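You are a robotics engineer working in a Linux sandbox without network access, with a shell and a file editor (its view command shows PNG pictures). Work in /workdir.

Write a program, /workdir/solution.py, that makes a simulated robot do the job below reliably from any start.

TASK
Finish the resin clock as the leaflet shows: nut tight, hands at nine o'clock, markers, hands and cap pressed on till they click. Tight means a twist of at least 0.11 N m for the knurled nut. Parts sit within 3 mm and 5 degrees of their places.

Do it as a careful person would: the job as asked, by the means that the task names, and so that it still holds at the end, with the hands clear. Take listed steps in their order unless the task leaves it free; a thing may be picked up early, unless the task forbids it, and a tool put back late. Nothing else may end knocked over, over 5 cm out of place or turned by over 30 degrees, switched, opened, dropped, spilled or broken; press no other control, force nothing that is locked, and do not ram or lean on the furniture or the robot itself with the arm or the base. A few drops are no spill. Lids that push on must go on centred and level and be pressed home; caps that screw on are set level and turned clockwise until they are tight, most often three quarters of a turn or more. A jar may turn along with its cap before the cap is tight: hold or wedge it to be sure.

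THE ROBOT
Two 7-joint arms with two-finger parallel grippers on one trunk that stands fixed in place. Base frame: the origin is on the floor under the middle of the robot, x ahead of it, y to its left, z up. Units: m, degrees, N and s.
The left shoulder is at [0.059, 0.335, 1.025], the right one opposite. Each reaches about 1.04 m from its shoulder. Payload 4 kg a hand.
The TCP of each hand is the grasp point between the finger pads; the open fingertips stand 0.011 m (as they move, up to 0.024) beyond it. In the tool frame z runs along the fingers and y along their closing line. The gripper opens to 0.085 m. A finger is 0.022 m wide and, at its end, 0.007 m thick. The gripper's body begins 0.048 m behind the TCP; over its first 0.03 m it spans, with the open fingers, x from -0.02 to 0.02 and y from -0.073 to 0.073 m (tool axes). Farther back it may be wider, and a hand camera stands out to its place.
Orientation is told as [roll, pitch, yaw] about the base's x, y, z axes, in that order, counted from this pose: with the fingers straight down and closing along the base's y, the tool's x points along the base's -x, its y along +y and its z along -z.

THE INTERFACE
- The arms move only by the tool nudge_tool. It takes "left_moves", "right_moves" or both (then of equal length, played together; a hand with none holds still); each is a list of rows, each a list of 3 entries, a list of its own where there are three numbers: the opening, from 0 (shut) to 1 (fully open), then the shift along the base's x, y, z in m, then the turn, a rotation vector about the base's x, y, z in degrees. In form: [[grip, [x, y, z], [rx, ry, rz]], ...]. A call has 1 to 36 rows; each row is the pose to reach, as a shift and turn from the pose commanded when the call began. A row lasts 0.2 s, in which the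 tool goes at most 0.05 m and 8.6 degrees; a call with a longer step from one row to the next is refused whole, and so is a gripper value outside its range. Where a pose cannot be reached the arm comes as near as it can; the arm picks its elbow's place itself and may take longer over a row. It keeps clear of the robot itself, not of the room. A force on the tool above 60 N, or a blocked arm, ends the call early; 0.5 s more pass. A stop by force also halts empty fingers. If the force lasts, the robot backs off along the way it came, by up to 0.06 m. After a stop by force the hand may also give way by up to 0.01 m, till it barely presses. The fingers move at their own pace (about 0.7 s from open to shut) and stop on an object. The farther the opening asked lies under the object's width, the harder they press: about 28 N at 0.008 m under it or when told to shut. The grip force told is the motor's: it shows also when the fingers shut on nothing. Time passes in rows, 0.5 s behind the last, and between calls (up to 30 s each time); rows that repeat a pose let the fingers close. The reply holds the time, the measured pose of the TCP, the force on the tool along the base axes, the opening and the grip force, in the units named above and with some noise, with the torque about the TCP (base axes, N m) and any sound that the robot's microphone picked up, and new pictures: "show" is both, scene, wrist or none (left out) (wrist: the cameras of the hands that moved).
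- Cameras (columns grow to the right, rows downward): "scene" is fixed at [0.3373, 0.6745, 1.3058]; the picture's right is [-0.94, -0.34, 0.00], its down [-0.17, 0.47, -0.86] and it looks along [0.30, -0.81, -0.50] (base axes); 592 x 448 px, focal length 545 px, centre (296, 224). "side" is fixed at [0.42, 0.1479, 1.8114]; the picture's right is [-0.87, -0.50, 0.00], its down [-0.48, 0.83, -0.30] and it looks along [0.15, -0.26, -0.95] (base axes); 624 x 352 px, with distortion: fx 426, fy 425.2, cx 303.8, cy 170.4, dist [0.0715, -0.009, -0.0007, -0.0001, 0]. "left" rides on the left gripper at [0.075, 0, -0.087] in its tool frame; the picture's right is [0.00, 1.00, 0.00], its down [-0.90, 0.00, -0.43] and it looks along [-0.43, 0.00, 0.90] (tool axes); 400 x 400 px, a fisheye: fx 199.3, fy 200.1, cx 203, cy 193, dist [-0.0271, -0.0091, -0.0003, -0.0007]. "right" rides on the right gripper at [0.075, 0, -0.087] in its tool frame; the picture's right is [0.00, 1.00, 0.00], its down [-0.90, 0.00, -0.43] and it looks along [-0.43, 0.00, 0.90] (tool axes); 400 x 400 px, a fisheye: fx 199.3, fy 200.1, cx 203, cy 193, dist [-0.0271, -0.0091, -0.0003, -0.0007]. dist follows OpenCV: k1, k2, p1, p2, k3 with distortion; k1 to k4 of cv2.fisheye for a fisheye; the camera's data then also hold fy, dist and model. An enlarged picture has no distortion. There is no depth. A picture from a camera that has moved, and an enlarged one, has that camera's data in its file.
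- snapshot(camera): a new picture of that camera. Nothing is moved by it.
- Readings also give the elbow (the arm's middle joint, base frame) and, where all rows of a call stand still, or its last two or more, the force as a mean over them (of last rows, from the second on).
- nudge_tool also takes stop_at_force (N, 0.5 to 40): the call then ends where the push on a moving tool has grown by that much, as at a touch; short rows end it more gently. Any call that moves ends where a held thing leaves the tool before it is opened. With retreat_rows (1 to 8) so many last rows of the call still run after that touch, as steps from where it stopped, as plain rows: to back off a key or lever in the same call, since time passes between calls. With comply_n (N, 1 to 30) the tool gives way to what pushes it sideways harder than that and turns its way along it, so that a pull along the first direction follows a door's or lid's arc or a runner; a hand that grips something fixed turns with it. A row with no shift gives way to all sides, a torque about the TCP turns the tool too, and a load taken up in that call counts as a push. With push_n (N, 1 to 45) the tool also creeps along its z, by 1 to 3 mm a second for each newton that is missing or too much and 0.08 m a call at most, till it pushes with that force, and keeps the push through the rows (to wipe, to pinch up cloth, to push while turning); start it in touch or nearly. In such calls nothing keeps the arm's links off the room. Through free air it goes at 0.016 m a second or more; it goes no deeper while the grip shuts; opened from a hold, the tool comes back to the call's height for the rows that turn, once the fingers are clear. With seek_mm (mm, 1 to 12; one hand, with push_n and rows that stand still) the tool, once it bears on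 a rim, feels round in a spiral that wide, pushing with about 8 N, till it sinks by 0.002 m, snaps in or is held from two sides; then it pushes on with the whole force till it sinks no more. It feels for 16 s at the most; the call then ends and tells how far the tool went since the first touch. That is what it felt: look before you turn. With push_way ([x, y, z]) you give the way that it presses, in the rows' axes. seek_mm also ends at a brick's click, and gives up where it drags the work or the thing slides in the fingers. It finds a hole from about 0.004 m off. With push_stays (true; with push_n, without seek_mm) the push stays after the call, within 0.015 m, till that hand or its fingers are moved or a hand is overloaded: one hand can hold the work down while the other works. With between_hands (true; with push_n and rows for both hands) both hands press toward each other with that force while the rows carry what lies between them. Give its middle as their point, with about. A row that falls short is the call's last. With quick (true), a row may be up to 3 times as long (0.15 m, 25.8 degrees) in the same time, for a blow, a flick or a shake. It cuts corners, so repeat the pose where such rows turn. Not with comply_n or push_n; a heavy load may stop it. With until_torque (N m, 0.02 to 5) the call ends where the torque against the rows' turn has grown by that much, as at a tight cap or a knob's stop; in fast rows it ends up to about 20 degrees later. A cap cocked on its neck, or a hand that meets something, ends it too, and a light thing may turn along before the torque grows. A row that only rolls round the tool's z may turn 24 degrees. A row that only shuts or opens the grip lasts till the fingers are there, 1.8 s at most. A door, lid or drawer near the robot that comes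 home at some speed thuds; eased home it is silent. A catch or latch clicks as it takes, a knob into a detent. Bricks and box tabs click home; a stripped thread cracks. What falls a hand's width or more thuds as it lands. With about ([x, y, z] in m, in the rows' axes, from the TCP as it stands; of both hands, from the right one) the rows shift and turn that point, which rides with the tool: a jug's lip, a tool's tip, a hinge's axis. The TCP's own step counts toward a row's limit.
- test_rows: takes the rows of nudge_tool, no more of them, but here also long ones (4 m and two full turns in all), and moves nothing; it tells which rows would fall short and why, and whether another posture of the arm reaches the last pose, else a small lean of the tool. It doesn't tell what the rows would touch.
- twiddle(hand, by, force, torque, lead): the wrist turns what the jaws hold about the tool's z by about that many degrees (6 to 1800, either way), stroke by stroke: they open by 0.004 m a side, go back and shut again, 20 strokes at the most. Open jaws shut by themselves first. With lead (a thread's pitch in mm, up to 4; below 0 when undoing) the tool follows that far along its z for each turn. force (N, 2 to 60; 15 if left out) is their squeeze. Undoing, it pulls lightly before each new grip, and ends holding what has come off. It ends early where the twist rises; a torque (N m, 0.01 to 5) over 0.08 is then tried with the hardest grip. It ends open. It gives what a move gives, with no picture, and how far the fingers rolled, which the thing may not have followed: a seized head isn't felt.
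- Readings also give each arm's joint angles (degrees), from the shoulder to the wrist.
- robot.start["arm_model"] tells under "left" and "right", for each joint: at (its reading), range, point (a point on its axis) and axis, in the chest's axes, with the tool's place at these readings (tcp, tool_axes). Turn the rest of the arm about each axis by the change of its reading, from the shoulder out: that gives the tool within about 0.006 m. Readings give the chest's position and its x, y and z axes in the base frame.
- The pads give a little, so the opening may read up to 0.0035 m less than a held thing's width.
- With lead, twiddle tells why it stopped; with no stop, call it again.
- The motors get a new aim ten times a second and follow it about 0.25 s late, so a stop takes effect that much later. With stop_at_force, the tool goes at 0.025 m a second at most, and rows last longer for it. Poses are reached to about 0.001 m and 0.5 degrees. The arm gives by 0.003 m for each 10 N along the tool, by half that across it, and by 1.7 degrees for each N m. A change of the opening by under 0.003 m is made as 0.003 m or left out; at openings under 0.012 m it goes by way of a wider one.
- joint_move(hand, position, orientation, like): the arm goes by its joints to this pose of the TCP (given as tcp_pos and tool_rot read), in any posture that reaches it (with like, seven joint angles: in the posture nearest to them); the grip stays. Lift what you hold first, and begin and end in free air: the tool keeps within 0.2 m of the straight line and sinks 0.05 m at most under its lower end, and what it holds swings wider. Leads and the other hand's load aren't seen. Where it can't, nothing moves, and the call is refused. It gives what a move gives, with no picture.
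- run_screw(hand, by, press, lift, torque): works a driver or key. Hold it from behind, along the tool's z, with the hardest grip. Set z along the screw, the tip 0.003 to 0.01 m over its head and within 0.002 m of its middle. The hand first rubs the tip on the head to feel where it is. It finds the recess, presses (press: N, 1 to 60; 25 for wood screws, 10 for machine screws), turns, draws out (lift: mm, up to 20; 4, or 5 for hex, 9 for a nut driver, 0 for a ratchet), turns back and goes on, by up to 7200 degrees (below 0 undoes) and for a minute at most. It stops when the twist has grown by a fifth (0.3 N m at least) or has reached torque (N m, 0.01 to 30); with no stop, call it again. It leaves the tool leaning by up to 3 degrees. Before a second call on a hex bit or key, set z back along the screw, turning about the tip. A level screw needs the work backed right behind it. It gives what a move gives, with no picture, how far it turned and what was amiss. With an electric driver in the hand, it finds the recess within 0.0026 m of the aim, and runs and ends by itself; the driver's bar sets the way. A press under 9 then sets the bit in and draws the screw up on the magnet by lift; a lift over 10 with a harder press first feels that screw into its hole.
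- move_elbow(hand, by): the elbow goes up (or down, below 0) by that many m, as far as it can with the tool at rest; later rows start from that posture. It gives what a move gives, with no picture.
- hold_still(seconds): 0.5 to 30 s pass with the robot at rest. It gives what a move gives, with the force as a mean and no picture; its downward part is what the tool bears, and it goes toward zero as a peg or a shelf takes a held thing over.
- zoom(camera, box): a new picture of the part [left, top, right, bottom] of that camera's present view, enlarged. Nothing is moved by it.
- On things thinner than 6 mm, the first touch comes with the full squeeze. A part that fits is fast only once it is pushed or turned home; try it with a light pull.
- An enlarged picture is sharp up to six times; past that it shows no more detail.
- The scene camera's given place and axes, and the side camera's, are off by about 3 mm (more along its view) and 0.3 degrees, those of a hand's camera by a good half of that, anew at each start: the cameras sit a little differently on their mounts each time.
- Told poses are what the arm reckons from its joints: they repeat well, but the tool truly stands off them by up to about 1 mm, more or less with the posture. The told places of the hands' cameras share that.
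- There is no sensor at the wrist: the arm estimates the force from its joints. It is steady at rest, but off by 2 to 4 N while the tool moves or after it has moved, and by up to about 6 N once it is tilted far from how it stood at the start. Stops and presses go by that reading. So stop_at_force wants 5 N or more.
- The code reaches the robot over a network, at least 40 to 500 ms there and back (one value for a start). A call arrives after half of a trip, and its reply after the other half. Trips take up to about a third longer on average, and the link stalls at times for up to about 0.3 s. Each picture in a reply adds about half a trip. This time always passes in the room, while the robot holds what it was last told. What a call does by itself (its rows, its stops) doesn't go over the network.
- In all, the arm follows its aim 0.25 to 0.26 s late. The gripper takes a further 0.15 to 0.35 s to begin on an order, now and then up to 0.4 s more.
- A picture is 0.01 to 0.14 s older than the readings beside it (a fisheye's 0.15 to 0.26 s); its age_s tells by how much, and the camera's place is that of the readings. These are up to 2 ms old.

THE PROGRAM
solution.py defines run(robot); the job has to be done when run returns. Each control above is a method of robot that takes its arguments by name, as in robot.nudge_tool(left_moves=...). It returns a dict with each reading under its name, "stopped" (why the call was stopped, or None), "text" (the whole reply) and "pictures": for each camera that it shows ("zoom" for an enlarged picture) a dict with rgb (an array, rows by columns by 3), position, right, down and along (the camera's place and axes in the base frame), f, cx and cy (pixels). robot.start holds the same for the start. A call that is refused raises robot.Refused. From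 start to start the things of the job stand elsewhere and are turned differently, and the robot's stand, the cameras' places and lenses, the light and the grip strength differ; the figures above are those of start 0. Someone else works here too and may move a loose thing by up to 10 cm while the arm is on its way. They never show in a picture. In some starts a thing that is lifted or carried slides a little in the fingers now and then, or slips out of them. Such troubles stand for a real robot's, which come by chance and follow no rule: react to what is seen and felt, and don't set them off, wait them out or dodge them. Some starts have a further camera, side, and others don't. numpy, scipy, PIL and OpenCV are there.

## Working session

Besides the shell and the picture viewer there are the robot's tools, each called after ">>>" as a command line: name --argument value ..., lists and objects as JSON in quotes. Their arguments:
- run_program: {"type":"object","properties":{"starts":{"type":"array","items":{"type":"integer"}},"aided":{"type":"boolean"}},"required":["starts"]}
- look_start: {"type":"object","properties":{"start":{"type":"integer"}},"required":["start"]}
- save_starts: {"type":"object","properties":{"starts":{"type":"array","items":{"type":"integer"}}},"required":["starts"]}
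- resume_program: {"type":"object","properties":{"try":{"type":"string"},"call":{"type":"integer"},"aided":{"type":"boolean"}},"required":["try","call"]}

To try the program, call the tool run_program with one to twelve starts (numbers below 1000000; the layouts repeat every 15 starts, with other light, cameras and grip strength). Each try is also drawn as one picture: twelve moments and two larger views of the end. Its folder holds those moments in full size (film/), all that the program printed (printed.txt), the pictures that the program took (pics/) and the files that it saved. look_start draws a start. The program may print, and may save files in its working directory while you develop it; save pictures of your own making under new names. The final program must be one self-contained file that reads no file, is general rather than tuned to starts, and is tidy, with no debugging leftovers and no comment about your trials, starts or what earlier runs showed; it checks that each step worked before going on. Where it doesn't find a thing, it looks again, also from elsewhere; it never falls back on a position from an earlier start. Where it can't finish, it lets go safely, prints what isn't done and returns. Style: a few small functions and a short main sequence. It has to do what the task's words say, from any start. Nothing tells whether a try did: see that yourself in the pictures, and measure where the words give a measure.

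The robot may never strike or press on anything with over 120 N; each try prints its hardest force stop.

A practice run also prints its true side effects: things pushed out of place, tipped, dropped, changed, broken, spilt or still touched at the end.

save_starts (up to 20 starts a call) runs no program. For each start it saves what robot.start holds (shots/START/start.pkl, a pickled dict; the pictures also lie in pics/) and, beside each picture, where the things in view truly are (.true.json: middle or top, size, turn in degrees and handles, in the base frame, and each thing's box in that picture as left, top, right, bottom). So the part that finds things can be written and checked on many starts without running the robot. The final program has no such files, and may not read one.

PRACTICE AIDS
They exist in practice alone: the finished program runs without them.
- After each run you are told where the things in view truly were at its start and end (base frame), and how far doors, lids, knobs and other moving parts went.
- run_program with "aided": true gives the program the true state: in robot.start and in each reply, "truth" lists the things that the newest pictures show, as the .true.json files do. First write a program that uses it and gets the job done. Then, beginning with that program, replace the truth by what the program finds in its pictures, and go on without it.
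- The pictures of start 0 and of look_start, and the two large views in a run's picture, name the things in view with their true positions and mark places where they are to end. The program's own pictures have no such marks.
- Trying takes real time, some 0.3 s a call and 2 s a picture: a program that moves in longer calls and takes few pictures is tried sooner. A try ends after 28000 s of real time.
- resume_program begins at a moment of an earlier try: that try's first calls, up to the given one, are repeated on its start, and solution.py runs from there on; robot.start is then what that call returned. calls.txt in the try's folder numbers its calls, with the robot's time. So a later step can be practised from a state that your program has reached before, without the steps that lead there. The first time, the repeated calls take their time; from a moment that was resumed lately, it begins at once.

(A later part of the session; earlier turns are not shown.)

```bash
cd /workdir; cat src/d_bench.py src/e_plan.py
```

```text
# ---------------------------------------------------------------- what is known about the bench

KIT = {'brass marker': 4, 'white marker': 8, 'centre disc': 1, 'washer': 1, 'nut': 1,
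       'hour hand': 1, 'minute hand': 1, 'cap': 1}
# Height of each part's seating face above the dial once it is on the shaft
STACK = {'centre disc': 0, 'washer': 5 * MM, 'nut': 7 * MM, 'hour hand': 15.5 * MM, 'minute hand': 23 * MM, 'cap': 31 * MM}
LOOKALIKES = {'white': ('white marker', 'centre disc', 'washer'), 'brass': ('brass marker', 'washer', 'nut', 'cap'),
              'red': ('hour hand', 'minute hand')}
TILES = [(x, side * y) for side in (1, -1)
         for x, y in ((-0.14, 0.1), (0.05, 0.1), (0.05, 0.28), (-0.14, 0.28), (-0.14, 0.46), (0.05, 0.46))]


class Bench:
    """The two arms, the fixtures, and the parts that are loose or fitted."""

    def __init__(self, robot):
        self.robot = robot
        self.arms = [Arm(robot, 'left'), Arm(robot, 'right')]
        self.dial, self.axes = np.zeros(3), np.eye(3)
        self.board, self.racks, self.stands = None, [], []
        self.loose, self.fitted = [], []
        self.tried = []             # grasps that were used; a part that is still there needs another one
        self.last_seen = None       # where to begin the search for a lost part

    def other(self, arm):
        return self.arms[arm is self.arms[0]]

    def use(self, arm):
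        self.other(arm).park()
        return arm

    def arm_for(self, place):
        return self.use(min(self.arms, key=lambda arm: distance(place, arm.shoulder)))

    def on_dial(self, x, y, z=0.0):
        return self.dial + self.axes @ [x, y, z]

    def hole(self, hour):
        return self.on_dial(*np.array(HOLES[hour][:3]) * MM)

    def over_dial(self, part):
        return distance(part.middle, self.dial) < DIAL_RADIUS

    def grounds(self, points, margin=0.0):
        """For each kind of ground: its height, and which of the points lie over it."""
        def over(bar, shape):
            return (abs((points - bar[0]) @ bar[1])[..., :2] < np.array(shape.blade[1]) * MM + margin).all(-1)

        board = self.dial[2] - DIAL
        return {'table': (board + TABLE, distance(points, self.dial) >= 0),
                'board': (board, over(self.board, SHAPES['board'])),
                'rack': (board + RACK, sum(over(rack, SHAPES['rack']) for rack in self.racks) > 0),
                'dial': (board + DIAL, distance(points, self.dial) < DIAL_RADIUS + margin)}

    def height(self, points):
        return np.max([np.broadcast_to(over, points.shape[:-1]) * level for level, over in self.grounds(points).values()], 0)

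    def levels(self, place, reach):
        """The grounds within reach of this place, by name."""
        heights = self.height(place + np.vstack([np.zeros(3), arc(2, 0, 2 * np.pi) * reach]))
        return {name: level for name, (level, _) in self.grounds(place).items() if level in heights}

    def obstacles(self, place, floor, without=None):
        """Points on everything around the place that stands higher than `floor`."""
        ground = np.vstack([level_grid(place, span, step).reshape(-1, 3) for span, step in ((0.05, 2 * MM), (0.2, 12 * MM))])
        ground[:, 2] = self.height(ground)
        shaft = self.dial + np.outer(np.arange(0, 36, 3) * MM, UP)
        parts = [part.skin() for part in self.loose + self.fitted if part is not without]
        points = np.vstack([ground, shaft, *self.stands, *parts])
        return points[(points[:, 2] > floor + MM) & (distance(points, place) < 0.2)]

    def leaflet(self):
        """Points on the leaflet, which leans backwards behind the board."""
        back = self.board[0] + self.board[1][:, 0] * SHAPES['board'].blade[1][0] * MM
        return np.array([back + self.board[1] @ [0.45 * (z - TABLE), y, z]
                         for z in np.arange(0.05, 0.3, 0.02) for y in np.arange(-0.5, 0.5, 0.02)])

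    def count(self, kind):
        return sum(part.kind == kind for part in self.fitted)

    def missing(self):
        return [kind for kind in KIT if self.count(kind) + sum(part.kind == kind for part in self.loose) < KIT[kind]]

    def explains(self, place, colour):
        """Whether a patch at this place belongs to something known; small parts may lie on the disc."""
        parts = [part for part in self.loose + self.fitted if colour == 'white' or part.kind != 'centre disc']
        return distance(place, self.dial) < 10 * MM or any(
            distance(part.middle, place) < part.radius + 4 * MM
            or distance(part.skin(), place).min() < (10 if part.shape.blade else 2) * MM for part in parts)


def rough_dial(bench):
    """A first fix on the dial, from the opening pictures or else from new ones."""
    arm = bench.use(bench.arms[1])
    looks = (arm.look_from([-0.1, 0, 0.4], np.array([0.7, y, BENCH]), 0.3) for y in (-0.1, 0.2, -0.4))
    sea = sea_middle(chain(bench.robot.start['pictures'].values(), looks))
    if sea is None:
        raise Setback('the dial was not found')
    bench.dial, bench.axes = fit_dial([arm.look_from([-0.08, 0, 0.33], sea, 0.2)], sea)[1:]


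def calibrate(arm, dial):
    """Finds the camera's true place on the hand from the fingertips, seen against the dial."""
    arm.perch(dial + [-0.02, 0.03 * arm.side, 0.19])
    pictures = []
    for opening, sides in ((85 * MM, (-1, 1)), (50 * MM, (-1, 1)), (16 * MM, (0,))):
        arm.grip(opening)
        arm.call(arm.robot.hold_still, seconds=0.5)
        pictures += [(arm.look(arm.pos + arm.rot @ [0, side * opening / 2, 12 * MM], 22 * MM), arm.width) for side in sides]
    arm.mount_error = mount_error(pictures)
    arm.grip(FULL_OPENING)


def tile_views(bench, tiles, radius):
    for x, y in tiles:
        middle = bench.on_dial(x, y, -14 * MM)
        arm = bench.use(bench.arms[int(y < 0)])
        arm.opening = FULL_OPENING
        yield dict(arm.look_from([-0.02, 0, 0.314], middle, radius + 5 * MM), middle=middle, radius=radius)


def survey(bench):
    """Finds the dial, the board, the racks and all parts."""
    for arm in bench.arms:
        arm.unwind()
        arm.park()
    rough_dial(bench)
    views = []
    for arm in bench.arms[::-1]:
        bench.use(arm).cruise = bench.dial[2] + 80 * MM
        calibrate(arm, bench.dial)
        views += [arm.look_from(offset, bench.dial, 0.15) for offset in ([-0.04, 0, 0.3], [-0.05, 0.14 * arm.side, 0.28])]
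    bench.dial, bench.axes = fit_dial(views, sea_middle(views))[1:]
    spots = [(arm, bench.on_dial(-0.04, 0.04 * arm.side)) for arm in bench.arms]
    heights = [press(bench.use(arm), spot, 0) for arm, spot in spots]
    bench.dial[2] = np.mean(heights)
    for arm, height in zip(bench.arms, heights):
        arm.height_error = height - bench.dial[2]

    views = list(tile_views(bench, TILES, 0.11))
    pos = search(SHAPES['board'], views, bench.dial - UP * DIAL, bench.axes, 60 * MM, 3 * MM)[1]
    bench.board = refine(SHAPES['board'], views, pos, bench.axes, (5, 5, 0.01, 0.01, 0.01, 2), (4, 3, 2, 1.5))[1:]
    grid = level_grid(bench.board[0] + UP * RACK, 0.45, 2 * MM)
    grounds = bench.grounds(grid, -8 * MM)
    bench.racks = find_racks(views, grid, grounds['board'][1] & (distance(grid, bench.dial) > 0.145))
    take_stock(bench, views, 0.11, False)
    bench.stands = [stand_under(bench, part) for part in bench.loose
                    if 'marker' not in part.kind and part.upright and part.pos[2] > bench.height(part.pos) + STAND / 2]


def stand_under(bench, part):
    """Points on the two bars on which a flat part is laid out."""
    along = part.rot[:, 0] if part.shape.blade else bench.axes[:, 1]
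    bars = (-16, 0.7 * part.shape.blade[-1][0]) if part.shape.blade else np.array([-0.47, 0.47]) * part.radius / MM
    return np.array([part.pos + (along * (bar + x) + np.cross(UP, along) * y) * MM
                     for bar in bars for x in (-2.5, 0, 2.5) for y in range(-12, 13, 2)])


def follow_dial(bench):
    """Finds the dial again by its rim and its markers, in case it has been shifted."""
    arm = bench.arm_for(bench.dial)
    arm.opening = FULL_OPENING
    views = [arm.look_from([-0.04, 0, 0.3], bench.dial, 0.16)]
    shape = Shape([], [SHAPES['dial'].rims[0], *((x, y, 9, 7 if hour % 3 else 10, 1) for hour, (x, y, *_) in HOLES.items())])
    found = [(*search(shape, views, bench.dial, rot, 10 * MM, MM), rot)
             for rot in (turn(UP, spin) @ bench.axes for spin in np.arange(-14, 14.1, 0.5))]
    pos, rot = refine(shape, views, *max(found, key=lambda hit: hit[0])[1:], (3, 3, 0.01, 0.01, 0.01, 2))[1:]
    change = rot @ bench.axes.T
    bench.fitted = [part.moved(pos - change @ bench.dial, change) for part in bench.fitted]
    bench.dial, bench.axes = pos, rot


def side_views(bench, place, radius):
    """Two pictures of a place from different sides, neither of them from behind the dial's edge."""
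    arm = bench.arm_for(place)
    aside = (place - bench.dial) @ bench.axes[:, 1]
    beside_dial = 0 < distance(place, bench.dial) - DIAL_RADIUS < 25 * MM and abs(aside) > 50 * MM
    sides = (np.sign(aside) * 0.16, 0) if beside_dial else (0.12, -0.12)
    eyes = [at_height(place + bench.axes[:, 1] * side, bench.dial[2] + 0.19) for side in sides]
    views = []
    for eye in sorted(eyes, key=lambda eye: distance(eye, arm.pos)):
        arm.opening = 14 * MM if distance(eye, place) > 0.1 else FULL_OPENING
        views.append(arm.look_from(eye - place, place, radius))
        views[-1]['known hands'] = [part for part in bench.loose + bench.fitted if part.shape.blade]
    return views


def inspect(bench, place, red):
    """Looks at a place and notes the part that lies there; only the hands are red."""
    place = at_height(place, bench.height(place) + 8 * MM)
    views = side_views(bench, place, 0.09 if red else 0.036)
    kinds = {kind: 1 if kind in bench.missing() else 0.88 for kind in KIT
             if bench.count(kind) < KIT[kind] and red == (kind in LOOKALIKES['red'])}
    part = identify(views, place, kinds, bench.levels(place, 14 * MM), False)
    if bench.last_seen is not None and (red or not part or part.match < SURE_IDENTITY):
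        lost = {kind: 1 for kind in kinds if kind in bench.missing()}
        leaning = identify(views, place, lost, bench.levels(place, 25 * MM), True)
        part = max(part, leaning, key=lambda fit: fit.match * kinds[fit.kind] if fit else 0)
    if part and not bench.explains(part.middle, part.shape.colour):
        bench.loose.append(part)
    return part


def inspect_shaft(bench, kind):
    """Notes the part if it has slipped on to the shaft, or leans on what is already there."""
    seat = bench.dial + UP * STACK[kind]
    views = side_views(bench, seat, 0.11 if SHAPES[kind].blade else 0.04)
    levels = {rise: seat[2] + rise * MM for rise in range(0, 8, 2)}
    fits = [identify(views, seat, {kind: 1}, levels, leaning) for leaning in (False, True)]
    fits = [part for part in fits if part and part.match > 0.58 and distance(part.pos, seat) < 20 * MM]
    bench.loose += sorted(fits, key=lambda part: part.match)[-1:]


def take_stock(bench, views, least_strength, dial_too):
    """Inspects the patches in the pictures that may be missing parts, until none is missing."""
    for view in views:
        found = blobs(view, view['middle'], view['radius'])
        seen = []
        for strength, colour, place in sorted(found, key=lambda blob: -blob[0])[:14]:
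            place = on_level(view, place, bench.height(place) + 8 * MM)
            if (strength > least_strength and set(LOOKALIKES[colour]) & set(bench.missing())
                    and not bench.explains(place, colour)
                    and (dial_too or distance(place, bench.dial) > 0.135)
                    and all(distance(place, old) > 10 * MM or colour != hue for old, hue in seen)):
                seen.append((place, colour))
                inspect(bench, place, colour == 'red')
        if not bench.missing():
            return


def look_around(bench):
    """Checks the parts near the place where one was last handled, and searches there for missing ones."""
    if bench.last_seen is not None:
        nearby = [part for part in bench.loose if distance(part.middle, bench.last_seen) < 0.11 and not part.shape.blade]
        bench.loose = [part for part in bench.loose if part not in nearby]
        for part in nearby:
            inspect(bench, part.middle, False)
        if bench.missing():
            tile = (bench.last_seen - bench.dial) @ bench.axes
            take_stock(bench, tile_views(bench, [tile[:2]], 0.14), 0.09, True)
        for kind in set(bench.missing()) & set(STACK) if distance(bench.last_seen, bench.dial) < 60 * MM else ():
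            inspect_shaft(bench, kind)


def find(bench, kind):
    """The loose parts of this kind; looks again, ever more widely, if there is none."""
    for radius, least_strength, stagger in ((0.11, 0.11, 0), (0.15, 0.06, 0.04)):
        if not any(part.kind == kind for part in bench.loose):
            start = bench.dial if bench.last_seen is None else bench.last_seen
            tiles = sorted(np.array(TILES) * [1, 1 + 4 * stagger] + [stagger / 2, 0],
                           key=lambda tile: distance(bench.on_dial(*tile), start))
            take_stock(bench, tile_views(bench, tiles, radius), least_strength, True)
    parts = [part for part in bench.loose if part.kind == kind]
    if not parts:
        raise Unfinished('no %s was found' % kind)
    return parts

# ---------------------------------------------------------------- choosing a grasp

# width: of the part between the pads; merit: a bonus in mm of clearance; grazing: the pads slide on the ground
Grasp = namedtuple('Grasp', 'pos rot width opening merit grazing', defaults=(0, False))
# How far the lowest corner of the pads, their toe, should stand above each part's seating face
TOE_RISE = {'brass marker': -2.5 * MM, 'white marker': -2.5 * MM, 'centre disc': -4.5 * MM, 'washer': -5 * MM,
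            'hour hand': -MM, 'minute hand': -MM}
TOE_GAP = 1.2 * MM
CARRY_GAP = 10 * MM
DRAG = 20 * MM


def pad_pose(point, rot, along, width):
    """The TCP that puts the pads' end edge, `along` from the toe, at the point."""
    return point - rot @ [along - HALF_PAD, 0, tip_length(width)]


def pad_corners(pos, rot, width):
    """The outer corners of the pads' ends while they are a little wider open than `width`."""
    corners = product((-HALF_PAD, HALF_PAD), (-width / 2 - 12 * MM, width / 2 + 12 * MM), [tip_length(width)])
    return pos + np.array(list(corners)) @ rot.T


def clearance(grasp, points):
    """The gap between the points and the hand, over the whole closing stroke."""
    inner, outer, tip = np.array([grasp.width / 2, grasp.opening / 2, tip_length(grasp.width)]) / MM
    boxes = np.array([[(-11, inner, -48), (11, outer + 7, tip)], [(-8, inner, -48), (8, outer + 14.5, tip - 6)],
                      [(-11, inner, -48), (11, outer + 16, tip - 17)], [(-20, inner, -85), (20, outer + 40, tip - 35)],
                      [(-20, 0, -85), (20, 73, -48)], [(-54, 0, -170), (98, 50, -85)]])[:, :, None] * MM
    local = (points - grasp.pos) @ grasp.rot
    local[:, 1] = abs(local[:, 1])
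    gaps = np.maximum(boxes[:, 0] - local, local - boxes[:, 1])
    return (np.linalg.norm(np.maximum(gaps, 0), axis=2) + np.minimum(gaps.max(2), 0)).min(initial=1)


def best_grasp(bench, arm, part, grasps):
    """The reachable grasp with the most room, or None."""
    points = np.vstack([bench.obstacles(part.middle, ground_under(bench, part), part), bench.leaflet()])
    if part.shape.blade and part.upright:
        blade = np.linalg.norm(np.cross(part.skin() - part.pos, part.axis), axis=1) > part.radius + MM
        points = np.vstack([points, part.skin()[blade]])
    best, best_score = None, -np.inf
    for grasp in sorted(grasps, key=lambda grasp: -grasp.merit):
        if grasp.merit + 4 > best_score and arm.reaches(grasp.pos, grasp.rot):
            gap = clearance(grasp, points)
            repeats = sum(distance(old.pos, grasp.pos) < 8 * MM and abs(old.rot[:, 1] @ grasp.rot[:, 1]) > 0.9
                          for old in bench.tried)
            score = min(gap / MM, 4) + grasp.merit - 2 * repeats
            if gap > 1.2 * MM and repeats < 2 and score > best_score:
                best, best_score = grasp, score
    return best


def ground_under(bench, part):
    """The height of what the part rests on."""
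    top = max(part.pos[2], part.skin()[:, 2].min()) if part.upright else part.skin()[:, 2].min()
    levels = list(bench.levels(part.middle, 4 * MM).values())
    return max((level for level in levels if level < top + 4 * MM), default=min(levels))


def rim_grasp(part, facing, lean, rise):
    """Takes a part by its rim from its top, with the toe `rise` above its seating face."""
    slope = np.sin(np.radians(lean))
    along = min(np.interp(lean, [0, 15, 30], [11, 5, 3]) * MM, (part.height - min(rise, 0)) * max(0.26 / slope, 0.7))
    rot, width = swing(UP, part.axis) @ attitude(facing, lean), 2 * part.radius
    edge = part.pos + part.axis * (rise + along * slope)
    return Grasp(pad_pose(edge, rot, along, width), rot, width, width + 10 * MM)


def upright_grasps(bench, arm, part, seat, way):
    """Grasps with which the arm can also set the part on its seat, its blade pointing that way if it has one."""
    ground = ground_under(bench, part)
    low = part.height < 6 * MM and part.pos[2] < ground + STAND / 2
    for lean, aside in product(range(6 if low else 15, 46, 3), range(-135, 136, 5)):
        facing = arm.outward(part.pos) + aside
        last_facing = facing + way - bearing(part.rot[:, 0]) if part.shape.blade else arm.outward(seat)
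        if part.upright and arm.reaches(seat + UP * 70 * MM, attitude(last_facing, lean)):
            askew = abs(wrap(2 * (facing - bearing(part.rot[:, 0])))) / 2 if part.shape.blade else abs(aside) / 4
            lowest = pad_corners(*rim_grasp(part, facing, lean, 0)[:3])[:, 2].min()
            least = (ground + (0 if low else TOE_GAP) - lowest) / part.axis[2]
            for rise in {max(least, TOE_RISE.get(part.kind, MM)), max(least, min(MM, part.height - 5 * MM))}:
                if rise < part.height / 2:
                    yield rim_grasp(part, facing, lean, min(rise, 0) if low else rise)._replace(
                        merit=-0.1 * lean - 0.05 * askew - 0.4 * rise / MM, grazing=low and rise == least)


def pin_grasps(part):
    """Grasps of a lying marker by its pin, which leave its head free."""
    if 'marker' in part.kind and abs(part.axis[2]) < 0.2:
        width = 2 * part.shape.cylinders[1][0] * MM
        edge = part.pos - part.axis * 2 * MM - UP * 5.5 * MM
        for side, room in product((1, -1), (10, 6.5)):
            rot = attitude(bearing(part.axis * side), 0)
            yield Grasp(pad_pose(edge, rot, HALF_PAD * (1 + side), width), rot, width, width + room * MM, side + room / 4)


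def blade_grasps(bench, part):
    """Grasps of an upturned clock hand by its blade, which leave its hub free."""
    for side, lean, out in product((1, -1), (0, 8, 16, 24), (26, 36, 46)) if part.axis[2] < -0.8 else ():
        rot = attitude(bearing(part.rot[:, 0] * side), lean)
        width = 2 * np.interp(out, *np.array(part.shape.blade).T) * MM
        toe = part.pos + part.rot[:, 0] * (out + 10 * (side < 0)) * MM
        toe[2] = max(toe[2] - 7 * MM, ground_under(bench, part) + TOE_GAP / 2)
        yield Grasp(pad_pose(toe, rot, 0, width), rot, width, width + 10 * MM, -0.1 * lean - 0.05 * out)


def rough_grasps(bench, part):
    """Any grasp that will do to move the part; a backward lean leaves the most room to tip it afterwards."""
    toe, skin = ground_under(bench, part) + TOE_GAP, part.skin() - part.middle
    to_tip = part.needs_tipping
    for aside, lean, along, room in product(range(0, 360, 10), range(-20, 41, 10), (0.5, 4, 7, 11, 15, 18), (8, 4)):
        rot = attitude(bearing(part.axis) + aside, lean)
        low, high = (skin @ rot[:, 1]).min(), (skin @ rot[:, 1]).max()
        lowest = min(along * MM * -rot[2, 0], (2 * HALF_PAD - along * MM) * rot[2, 0])
        depth = (part.middle[2] + lowest - toe) / -rot[2, 2]
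        if depth > 2.5 * MM:
            askew = min(abs(wrap(aside)), abs(wrap(aside - 180)) + 10 + 50 * to_tip, abs(wrap(2 * aside + 180)) / 2 + 15 + 50 * to_tip)
            merit = room / 8 - 0.06 * askew * (abs(part.axis[2]) < 0.5) - (0.12 * lean if to_tip else 0.03 * abs(lean))
            edge = part.middle + rot[:, 1] * (low + high) / 2 + rot[:, 2] * min(depth, 9 * MM)
            yield Grasp(pad_pose(edge, rot, along * MM, high - low), rot, high - low, high - low + room * MM,
                        merit - 0.1 * abs(along - 11))


def fingertip_poses(part):
    """Ways to lay the shut fingertips on top of the part."""
    top = at_height(part.middle, part.skin()[:, 2].max())
    for facing, (lean, along) in product(range(0, 360, 15), [(0, 11), (0, 3), (0, 19), (10, 0), (20, 0), (30, 0), (45, 0)]):
        rot = attitude(facing, lean)
        yield Grasp(pad_pose(top, rot, along * MM, 0), rot, 0, 0, -0.05 * lean - 0.05 * abs(along - 11))


def carrying_height(bench, arm, pos, rot):
    """The height at which the TCP takes the held part and the fingers clear over everything near this pose."""
    load = np.vstack([arm.load.moved(pos, rot).skin(), pad_corners(pos, rot, arm.width)])
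    around = bench.obstacles(load.mean(0), 0)
    aside = np.maximum(KDTree(load[:, :2]).query(around[:, :2])[0] - 25 * MM, 0)
    return pos[2] + (around[:, 2] - 0.6 * aside).max() + CARRY_GAP - load[:, 2].min()


def room_ahead(bench, part, way):
    """How freely the part would lie after being dragged that way; a clock hand on edge should topple face up."""
    floor, skin = ground_under(bench, part), part.skin()[::3]
    points = bench.obstacles(part.middle, floor, part)
    points = points[distance(points, part.middle) < 0.06]
    gaps = [distance(skin[:, None] + heading(way) * step * DRAG, points).min(initial=0.02) for step in (0.3, 0.6, 1)]
    topples = part.shape.blade and abs(part.axis[2]) < 0.5 and heading(way) @ part.axis < -0.8
    return sum(gaps) - abs(bench.height(part.middle + heading(way) * 2 * DRAG) - floor) + 0.1 * bool(topples)


def clear_spot(bench, arm):
    """A free place on the board within easy reach of the arm."""
    spots = level_grid(at_height(bench.dial, bench.dial[2] - DIAL), 0.42, 10 * MM).reshape(-1, 3)
    ring = spots[:, None] + arc(3, 0, 2 * np.pi) * 30 * MM
    flat = np.ptp(bench.height(np.concatenate([ring, (ring + spots[:, None]) / 2], 1)), axis=1) < MM
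    spots = spots[flat & (abs(bench.height(spots) - spots[:, 2]) < MM)]
    taken = np.vstack([bench.dial, *bench.stands, *(part.skin() for part in bench.loose + bench.fitted)])
    room = np.minimum(KDTree(taken[:, :2]).query(spots[:, :2])[0], 40 * MM)
    far = distance(spots, arm.shoulder)
    return spots[np.argmax(room - 0.08 * far - np.maximum(far - arm.span + 40 * MM, 0) - 0.02 * distance(spots, arm.pos))]
```

```bash
cd /workdir; cat src/f_skills.py src/g_run.py
```

```text
# ---------------------------------------------------------------- handling

def check_grip(arm, width):
    if not -3.5 * MM < arm.width - width < 2 * MM:
        raise Setback('the fingers hold %.0f mm instead of %.0f' % (arm.width / MM, width / MM))


def take(arm, part, grasp, any_width=False):
    """From just above the grasp, goes down on the part and shuts the fingers."""
    arm.opening = grasp.opening
    arm.move(grasp.pos - grasp.rot[:, 2] * 22 * MM, grasp.rot)
    arm.feel(grasp.pos - UP * 3 * MM * grasp.grazing, 8)
    if (grasp.pos - arm.pos) @ grasp.rot[:, 2] > 3 * MM:
        arm.move(arm.pos - grasp.rot[:, 2] * 22 * MM)
        raise Setback('the fingers met something on their way to the %s' % part.kind)
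    if grasp.grazing:
        arm.push(6)
        arm.opening = 0
        arm.push(3)
    arm.grip(0)
    arm.held = part
    if abs(arm.load.axis[1]) < 0.3:
        squared = swing(arm.load.axis, arm.load.axis * [1, 0, 1])
        arm.load = arm.load.moved((arm.load.middle * [1, 0, 1]) - squared @ arm.load.middle, squared)
    check_grip(arm, max(arm.width, 4 * MM) if any_width else grasp.width)


def look_at(arm, part):
    skin = part.skin()
    return arm.look(skin.mean(0), np.linalg.norm(skin - skin.mean(0), axis=1).max() * 0.8 + 16 * MM)


def close_look(arm, part, rot):
    """A picture of the part from just short of it, with the fingers already turned for the grasp."""
    arm.travel(part.middle - rot @ [5 * MM, 0, 58 * MM], rot)
    return look_at(arm, part)


def pick(bench, arm, part, grasp, any_width=False):
    """Makes sure that the part is still there and takes hold of it."""
    bench.use(arm).opening = grasp.opening + 7 * MM
    bench.loose.remove(part)
    bench.last_seen = part.pos
    spin = 0.01 if abs(part.axis[2]) > 0.99 and not part.shape.blade else 5
    found = relocate(part, [close_look(arm, part, grasp.rot)], 7 * MM, (3, 3, 0.2, 0.01, 0.01, spin))
    if not found:
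        raise Setback('the %s has moved' % part.kind)
    change = found.rot @ part.rot.T
    bench.tried.append(grasp)
    take(arm, found, grasp._replace(pos=found.pos + change @ (grasp.pos - part.pos), rot=change @ grasp.rot), any_width)


def carry(bench, arm, pos, rot):
    """Takes the held part to the pose slowly and just clear of the bench, so that it cannot fall far."""
    clear = carrying_height(bench, arm, arm.pos, arm.rot)
    if clear > arm.pos[2] + 2 * MM:
        arm.move(at_height(arm.pos, clear))
    route = arm.route(pos, rot, 20 * MM)
    arm.follow(route[:1] + [(at_height(p, max(p[2], carrying_height(bench, arm, p, r))), r) for p, r in route[1:]])
    if arm.pos[2] > pos[2] + 2 * MM:
        arm.move(pos, rot)


def put_down(bench, arm):
    """Sets the held part on a free spot, as nearly upright as it gets; a marker is laid down pointing away."""
    load = arm.load
    spot = bench.on_dial(-55 * MM, 0) if load.shape.blade else clear_spot(bench, arm)
    tilt = 90 if 'marker' in load.kind and load.axis[2] > -0.68 else 0

    def awkward(rot):
        astray = (abs(rot @ load.rot[:, 0] @ bench.axes[:, 0]) if load.shape.blade
                  else -rot @ load.axis @ heading(arm.outward(spot)))
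        return abs(angle(rot @ load.axis, UP) - tilt) + 20 * astray + 0.02 * angle(rot[:, 2], -UP)

    poses = [attitude(arm.outward(spot) + aside, lean) for aside in range(-120, 121, 10) for lean in range(-20, 53, 4)]
    rot = min((rot for rot in poses if arm.reaches(spot + UP * 30 * MM, rot)), key=awkward)
    skin = load.moved(np.zeros(3), rot).skin()
    lowest = np.vstack([skin, pad_corners(np.zeros(3), rot, arm.width)])[:, 2].min()
    pos = at_height(spot - (skin.min(0) + skin.max(0)) / 2, spot[2] - lowest)
    carry(bench, arm, pos + UP * 12 * MM, rot)
    arm.feel(pos - UP * MM, 6)
    arm.release()
    arm.rise()
    bench.last_seen = spot
    if not inspect(bench, spot, load.shape.colour == 'red'):
        look_around(bench)


def lean_for(arm, seat):
    return arm.least_lean(seat + UP * 70 * MM, 15)


def hand_over(bench, giver, seat):
    """Passes a part that is held sideways or upside down to the other hand, which takes it from its top."""
    taker, across, width = bench.other(giver), np.array([0, -giver.side, 0]), giver.width
    lying = abs(giver.load.axis[2]) < 0.5
    axis = unit(across + UP) if lying else across
    uppermost = [0, 0, -1] if lying else [0, giver.side, 0] if giver.load.shape.blade else [1, 0, 0]
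    rot = Rotation.align_vectors([axis, UP], [giver.load.axis, uppermost], [np.inf, 1])[0].as_matrix()
    meeting = bench.on_dial(-0.07, 0, 0.045 if lying else max(0.11, 0.09 + (giver.hand_length + 0.06) * rot[2, 2]))
    carry(bench, giver, meeting - rot @ giver.load.pos, rot)
    check_grip(giver, width)

    grasp = rim_grasp(giver.held, 0, lean_for(taker, seat), MM)
    taker.opening = grasp.opening + 7 * MM
    taker.travel(meeting - grasp.rot[:, 2] * 0.15, grasp.rot)
    taker.move(giver.held.middle - grasp.rot @ [5 * MM, 0, 58 * MM], grasp.rot)
    leeway = (3, 3, 0.5, 2, 2, 5 if giver.load.shape.blade else 0.01)
    part = relocate(giver.held, [look_at(taker, giver.held)], 7 * MM, leeway, swing(UP, axis))
    if not part:
        raise Setback('the %s is not in the fingers' % giver.load.kind)
    take(taker, part, grasp._replace(pos=grasp.pos + part.pos - giver.held.pos))
    giver.release()
    giver.move(giver.pos - giver.rot[:, 2] * 0.06)
    giver.park()
    check_grip(taker, grasp.width)
    return taker


def fetch(bench, kind, seat_for, way=0):
    """Gets a part of this kind into a hand, ready to be set upright on that arm's seat. Returns the arm."""
    for _ in range(6):
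        choices = [(arm, part) for part in find(bench, kind) for arm in bench.arms]
        choices = [choice for choice in choices if bench.over_dial(choice[1])] or choices
        choices.sort(key=lambda choice: distance(choice[0].shoulder, choice[1].pos))
        for arm, part in choices:
            grasp = best_grasp(bench, arm, part, upright_grasps(bench, arm, part, seat_for(arm), way))
            if grasp:
                pick(bench, arm, part, grasp)
                return arm
        for arm, part in choices:
            grasp = best_grasp(bench, arm, part, pin_grasps(part))
            if grasp:
                pick(bench, arm, part, grasp)
                return hand_over(bench, arm, seat_for(bench.other(arm)))
        rearrange(bench, choices)
    raise Setback('the %s could not be brought into a pose to be taken' % kind)


def rearrange(bench, choices):
    """Moves one of the parts out of a tight spot, or turns it towards lying face up."""
    for arm, part in choices:
        grasp = best_grasp(bench, arm, part, (blade_grasps if part.shape.blade else rough_grasps)(bench, part))
        if grasp:
            pick(bench, arm, part, grasp, any_width=True)
            return put_down(bench, hand_over(bench, arm, bench.dial) if part.shape.blade else arm)
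    for arm, part in choices:
        touch = best_grasp(bench, arm, part, fingertip_poses(part))
        if touch:
            return drag(bench, arm, part, touch)
    bench.last_seen = choices[0][1].pos
    raise Setback('the fingers cannot get at it')


def drag(bench, arm, part, touch):
    """Rolls or slides the part a little way along under the fingertips."""
    way = max(range(0, 360, 15), key=lambda way: room_ahead(bench, part, way))
    bench.loose.remove(part)
    bench.last_seen = part.middle
    bench.use(arm).opening = 0
    arm.travel(touch.pos + UP * 10 * MM, touch.rot)
    arm.feel(touch.pos - UP * 6 * MM, 5)
    arm.feel(arm.pos + heading(way) * DRAG - UP * 1.2 * MM, 12)
    arm.rise()
    look_around(bench)


# ---------------------------------------------------------------- fitting

def upright_pose(arm, pos, way):
    """The tool pose that stands the held part upright at `pos`, its blade pointing that way if it has one."""
    lean = np.degrees(np.arctan2(arm.load.axis[0], -arm.load.axis[2]))
    facing = way - bearing(attitude(0, lean) @ arm.load.rot[:, 0]) if arm.load.shape.blade else arm.outward(pos)
    return pos - attitude(facing, lean) @ arm.load.pos, attitude(facing, lean)


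def gauge(bench, arm, spot, way):
    """Touches the held part on the dial, which shows how high it sits in the fingers."""
    foot = spot - UP * arm.load.shape.cylinders[-1][1] * MM
    carry(bench, arm, *upright_pose(arm, foot + UP * 15 * MM, way))
    arm.feel(arm.pos - UP * 19 * MM, 6)
    arm.push(6)
    error = foot[2] - arm.held.pos[2]
    if abs(error) > 7 * MM:
        raise Setback('the %s has slid too far in the fingers' % arm.load.kind)
    arm.held = arm.held.moved(UP * error, np.eye(3))
    arm.move(arm.pos + UP * 4 * MM)


def measure_load(arm, view):
    """Corrects the pose of the held part from a picture of the fingers."""
    part = arm.load.moved(view['tcp'], view['rot'])
    frame = turn(UP, arm.twist(view['tcp'], view['rot']))
    found = relocate(part, [view], 4 * MM, (2, 0.5, 0.3, 0.01, 2, 5 if part.shape.blade else 0.01), frame)
    if found:
        arm.load = found.moved(-view['tcp'] @ view['rot'], view['rot'].T)


def measure_seat(shape, view, expected):
    pos = search(shape, [view], expected, np.eye(3), 5 * MM, 0.7 * MM)[1]
    match, pos, _ = refine(shape, [view], pos, np.eye(3), (3, 3, 0.1, 0.01, 0.01, 0.01))
    return pos if match > LEAST_MATCH else expected


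def mate(arm, seat, way, mouth, entered, pitch):
    """Lowers the held part over the seat, trying round about until it sinks from `mouth` to below `entered`."""
    spots = np.vstack([np.zeros(3), arc(1, 0, 2 * np.pi) * pitch, arc(2, 0, 2 * np.pi) * 2 * pitch])
    width = arm.width
    for spot in spots:
        pos, rot = upright_pose(arm, seat + spot + UP * (mouth + 3 * MM), way)
        arm.move(at_height(arm.pos, max(pos[2], arm.pos[2])))
        if not Arm.clicked:
            arm.move(pos, rot)
            arm.feel(pos + UP * (entered - mouth - 9 * MM), 6)
            arm.push(8)
            check_grip(arm, width)
        if Arm.clicked or arm.held.pos[2] < seat[2] + entered:
            return at_height(arm.held.pos, seat[2])
    raise Setback('the %s does not go on' % arm.load.kind)


def press(arm, top, opening, force=0):
    """Touches the point with the toes of the pads and presses on it; returns the height at which they rest."""
    rot = attitude(arm.outward(top), arm.least_lean(top + UP * 40 * MM, 12))
    pos = pad_pose(top + UP * arm.height_error, rot, 0, opening)
    if distance(arm.pos, pos) > 30 * MM or angle(arm.rot[:, 0], rot[:, 0]) > 30:
        arm.travel(pos + UP * 25 * MM, rot)
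    else:
        arm.move(at_height(arm.pos, pos[2] + 22 * MM))
    arm.grip(opening)
    arm.move(pos + UP * 14 * MM, rot)
    arm.feel(pos - UP * 6 * MM, 6)
    if force:
        arm.feel(arm.pos + arm.downward(force) * (force / 2 + 6) * MM, force)
    arm.push(8)
    height = top[2] + arm.pos[2] - pos[2]
    arm.move(arm.pos + UP * 25 * MM)
    return height


def press_home(arm, kind, top, opening):
    """Presses until the part has clicked and stands at its final height."""
    for force in (26, 33, 40):
        excess = press(arm, top, opening, force) - top[2]
        if excess < -3 * MM:
            raise Setback('the %s is not on its seat' % kind)
        if excess < 1.8 * MM and Arm.clicked:
            return
    raise Setback('the %s does not click home' % kind)

# ---------------------------------------------------------------- the steps of the leaflet

POINTING = {'hour hand': 9, 'minute hand': 12}
SHAFT_TOP = SHAFT[-1][2] * MM
PIN = 8 * MM
NUT_TORQUE = 0.21


def next_hour(bench, kind, arm):
    """The free hole of this marker's kind that suits this arm better than the other."""
    free = [hour for hour in HOLES if (hour % 3 == 0) == (kind == 'brass marker')
            and all(distance(part.pos, bench.hole(hour)) > 10 * MM for part in bench.fitted)]
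    return min(free, key=lambda hour: distance(bench.hole(hour), arm.shoulder) ** 8
               - distance(bench.hole(hour), bench.other(arm).shoulder) ** 8)


def set_marker(bench, kind):
    arm = fetch(bench, kind, lambda arm: bench.hole(next_hour(bench, kind, arm)))
    hour = next_hour(bench, kind, arm)
    hole = bench.hole(hour)
    hover = hole - heading(arm.outward(hole)) * 22 * MM + UP * 23 * MM
    carry(bench, arm, *upright_pose(arm, hover, 0))
    view = arm.look((hole + arm.held.middle) / 2, 32 * MM)
    hole = measure_seat(Shape([], [(0, 0, *HOLES[hour][2:])]), view, hole)
    gauge(bench, arm, hole + unit(bench.dial - hole) * 14 * MM, 0)
    measure_load(arm, view)
    Arm.clicked = False
    hole = mate(arm, hole, 0, PIN, PIN - 1.3 * MM, 2.2 * MM)
    arm.push(20)
    marker = Part(kind, hole, np.eye(3))
    arm.release()
    bench.last_seen = hole
    if lean_for(arm, hole) > 32:
        arm = bench.use(bench.other(arm))
    press_home(arm, kind, hole + UP * marker.height, 0)
    bench.fitted.append(marker)


def stack_shape(bench):
    """The shaft with the last part that was put on it."""
    below = [(part.radius / MM, STACK[part.kind] / MM, (STACK[part.kind] + part.height) / MM, 0.5)
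             for part in bench.fitted if part.kind in STACK][-1:]
    level = below[0][2] if below else 0
    return Shape(below + [(radius, max(bottom, level), top, blunt) for radius, bottom, top, blunt in SHAFT if top > level + 1])


def pointing(bench, kind):
    return bearing(bench.hole(POINTING.get(kind, 12)) - bench.dial)


def thread_on(bench, arm):
    """Lowers the held part over the shaft and keeps hold of it. Returns the part as it is to end."""
    kind = arm.load.kind
    way = pointing(bench, kind)
    if kind not in TOE_RISE:
        gauge(bench, arm, bench.on_dial(-45 * MM, -45 * MM), way)
    pos, rot = upright_pose(arm, bench.dial + UP * (SHAFT_TOP + 9 * MM), way)
    carry(bench, arm, pos + turn(UP, arm.twist(pos, rot)) @ [-24 * MM, 26 * MM * arm.side, 0], rot)
    shaft = measure_seat(stack_shape(bench), arm.look(bench.dial + UP * 15 * MM, 30 * MM), bench.dial)
    measure_load(arm, arm.look(arm.held.skin().mean(0), 50 * MM if kind in POINTING else 30 * MM))
    Arm.clicked = False
    entered = SHAFT_TOP - 1.5 * MM if kind == 'cap' else min(STACK[kind] + 11 * MM, SHAFT_TOP - 6 * MM)
    shaft = mate(arm, shaft, way, SHAFT_TOP + (0 if kind == 'cap' else 4 * MM), entered, 1.5 * MM)
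    bench.last_seen = shaft
    return Part(kind, shaft + UP * STACK[kind], turn(UP, way))


def fetch_for_shaft(bench, kind):
    return fetch(bench, kind, lambda arm: bench.dial, pointing(bench, kind))


def lay_on(bench, kind):
    """Lays a flat ring over the shaft, unless it has fallen there by itself."""
    part = find(bench, kind)[0]
    if distance(part.pos, bench.dial) < 4 * MM and part.pos[2] < bench.dial[2] + STACK[kind] + 3 * MM:
        bench.loose.remove(part)
        arm, part = bench.arm_for(bench.dial), Part(kind, bench.dial + UP * STACK[kind], np.eye(3))
    else:
        arm = fetch_for_shaft(bench, kind)
        part = thread_on(bench, arm)
        arm.release()
    excess = press(arm, part.pos + UP * part.height, 12 * MM) - part.pos[2] - part.height
    if not -1.2 * MM < excess < 2.5 * MM:
        raise Setback('the %s stands %.0f mm off its seat' % (kind, excess / MM))
    bench.fitted.append(part)


def start_nut(bench):
    """Sets the nut on the thread. It only takes hold with one face down; with the other it slides through."""
    arm = fetch_for_shaft(bench, 'nut')
    for _ in range(3):
        nut = thread_on(bench, arm)
        if arm.held.pos[2] > nut.pos[2] + 3 * MM:
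            arm.release()
            arm.rise()
            return nut
        arm.load = arm.load.flipped()
        arm = hand_over(bench, arm, bench.dial)
    raise Setback('the nut does not take hold of the thread')


def screw_on(bench, kind):
    nut = start_nut(bench)
    arm = bench.arm_for(nut.pos)
    lean = arm.least_lean(nut.pos + UP * 20 * MM, 0)
    rot = attitude(arm.outward(nut.pos), lean)
    arm.opening = 32 * MM
    started = relocate(nut.moved(UP * 6 * MM, np.eye(3)), [close_look(arm, nut.moved(UP * 20 * MM, np.eye(3)), rot)],
                       4 * MM, (2, 2, 0.3, 0.01, 0.01, 0.01))
    if not started:
        raise Setback('the nut is not on the thread')
    stops = 0
    for rise in (7, 4.5, 4, 4, 4, 4, 4, 4):
        arm.move(pad_pose(at_height(started.pos, nut.pos[2] + (2 if stops else rise) * MM), rot, HALF_PAD, 20 * MM), rot)
        reply = arm.call(arm.robot.twiddle, hand=arm.name, by=120 if stops else 900, force=15, torque=NUT_TORQUE, lead=1.25)
        arm.opening = arm.width
        stops += 'rose' in reply['text']
        if stops == 3:
            break
    excess = press(arm, at_height(started.pos, nut.pos[2] + nut.height), 12 * MM) - nut.pos[2] - nut.height
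    if not stops or abs(excess) > 2 * MM:
        raise Unfinished('the nut is not tight')
    bench.fitted.append(nut)
    follow_dial(bench)


def press_on(bench, kind):
    """Presses a hand or the cap on. A hand turns freely until it has clicked, and stiffly after that."""
    arm = fetch_for_shaft(bench, kind)
    part = thread_on(bench, arm)
    arm.push(14)
    arm.release()
    for attempt in range(5):
        turned = kind in POINTING and set_time(bench, arm, part, 3.5 if attempt else 1.5)
        if attempt and not turned:
            break
        press_home(arm, kind, part.pos + UP * part.height, 0 if kind == 'cap' else 8 * MM)
    else:
        print('The %s may not point at %d.' % (kind, POINTING[kind]))
    bench.fitted.append(part)


def set_time(bench, arm, hand, tolerance):
    """Turns the hand on the shaft by its blade if it is off by over `tolerance` degrees; returns whether it was."""
    arm.opening = FULL_OPENING
    view = arm.look_from([0, 0, 0.2], hand.skin().mean(0), 0.08)
    found = relocate(hand, [view], 3 * MM, (2, 2, 2, 0.01, 0.01, 5))
    if not found:
        raise Setback('the %s is not where it was put' % hand.kind)
    error = wrap(bearing(found.rot[:, 0]) - bearing(hand.rot[:, 0]))
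    if abs(error) > tolerance:
        spot = hand.pos + found.rot[:, 0] * 40 * MM - UP * 4 * MM
        leaning = attitude(arm.outward(spot), arm.least_lean(spot + UP * 35 * MM, 0))
        rot = swing(-UP, leaning[:, 2]) @ attitude(bearing(found.rot[:, 0]), 0)
        pos = pad_pose(spot, rot, HALF_PAD, 0)
        arm.opening = 24 * MM
        arm.travel(pos + UP * 20 * MM, rot)
        arm.feel(pos, 8)
        arm.grip(7 * MM)
        back = turn(UP, -error * (1.2 if Arm.clicked else 1))
        arm.move(hand.pos + back @ (pos - hand.pos), back @ rot)
        arm.release()
    return abs(error) > tolerance


LEAFLET = [('brass marker', set_marker), ('white marker', set_marker), ('centre disc', lay_on), ('washer', lay_on),
           ('nut', screw_on), ('hour hand', press_on), ('minute hand', press_on), ('cap', press_on)]


def free_hands(bench):
    """Puts down whatever is still held and lifts both hands clear."""
    for arm in bench.arms:
        if arm.load is not None:
            bench.last_seen = arm.held.pos
            if arm.width > 2 * MM and bench.other(arm).load is None:
                put_down(bench, bench.use(arm))
            else:
                arm.release()
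        arm.rise()


def persevere(bench, kind, step):
    """Repeats a step after setbacks."""
    bench.tried = []
    for attempt in range(8):
        try:
            free_hands(bench)
            if attempt:
                look_around(bench)
            return step(bench, kind)
        except (Setback, bench.robot.Refused, ValueError) as trouble:
            print('%s: %s; trying again' % (kind, trouble))
    raise Unfinished('the %s could not be fitted' % kind)


def run(robot):
    bench = Bench(robot)
    try:
        survey(bench)
        for kind, step in LEAFLET:
            for _ in range(KIT[kind]):
                persevere(bench, kind, step)
        print('The clock is finished.')
    except (Unfinished, Setback, robot.Refused) as trouble:
        print('Stopped: %s. Not fitted: %s.' % (trouble, ', '.join(kind for kind in KIT if bench.count(kind) < KIT[kind])))
        free_hands(bench)
    for arm in bench.arms:
        arm.park()
```

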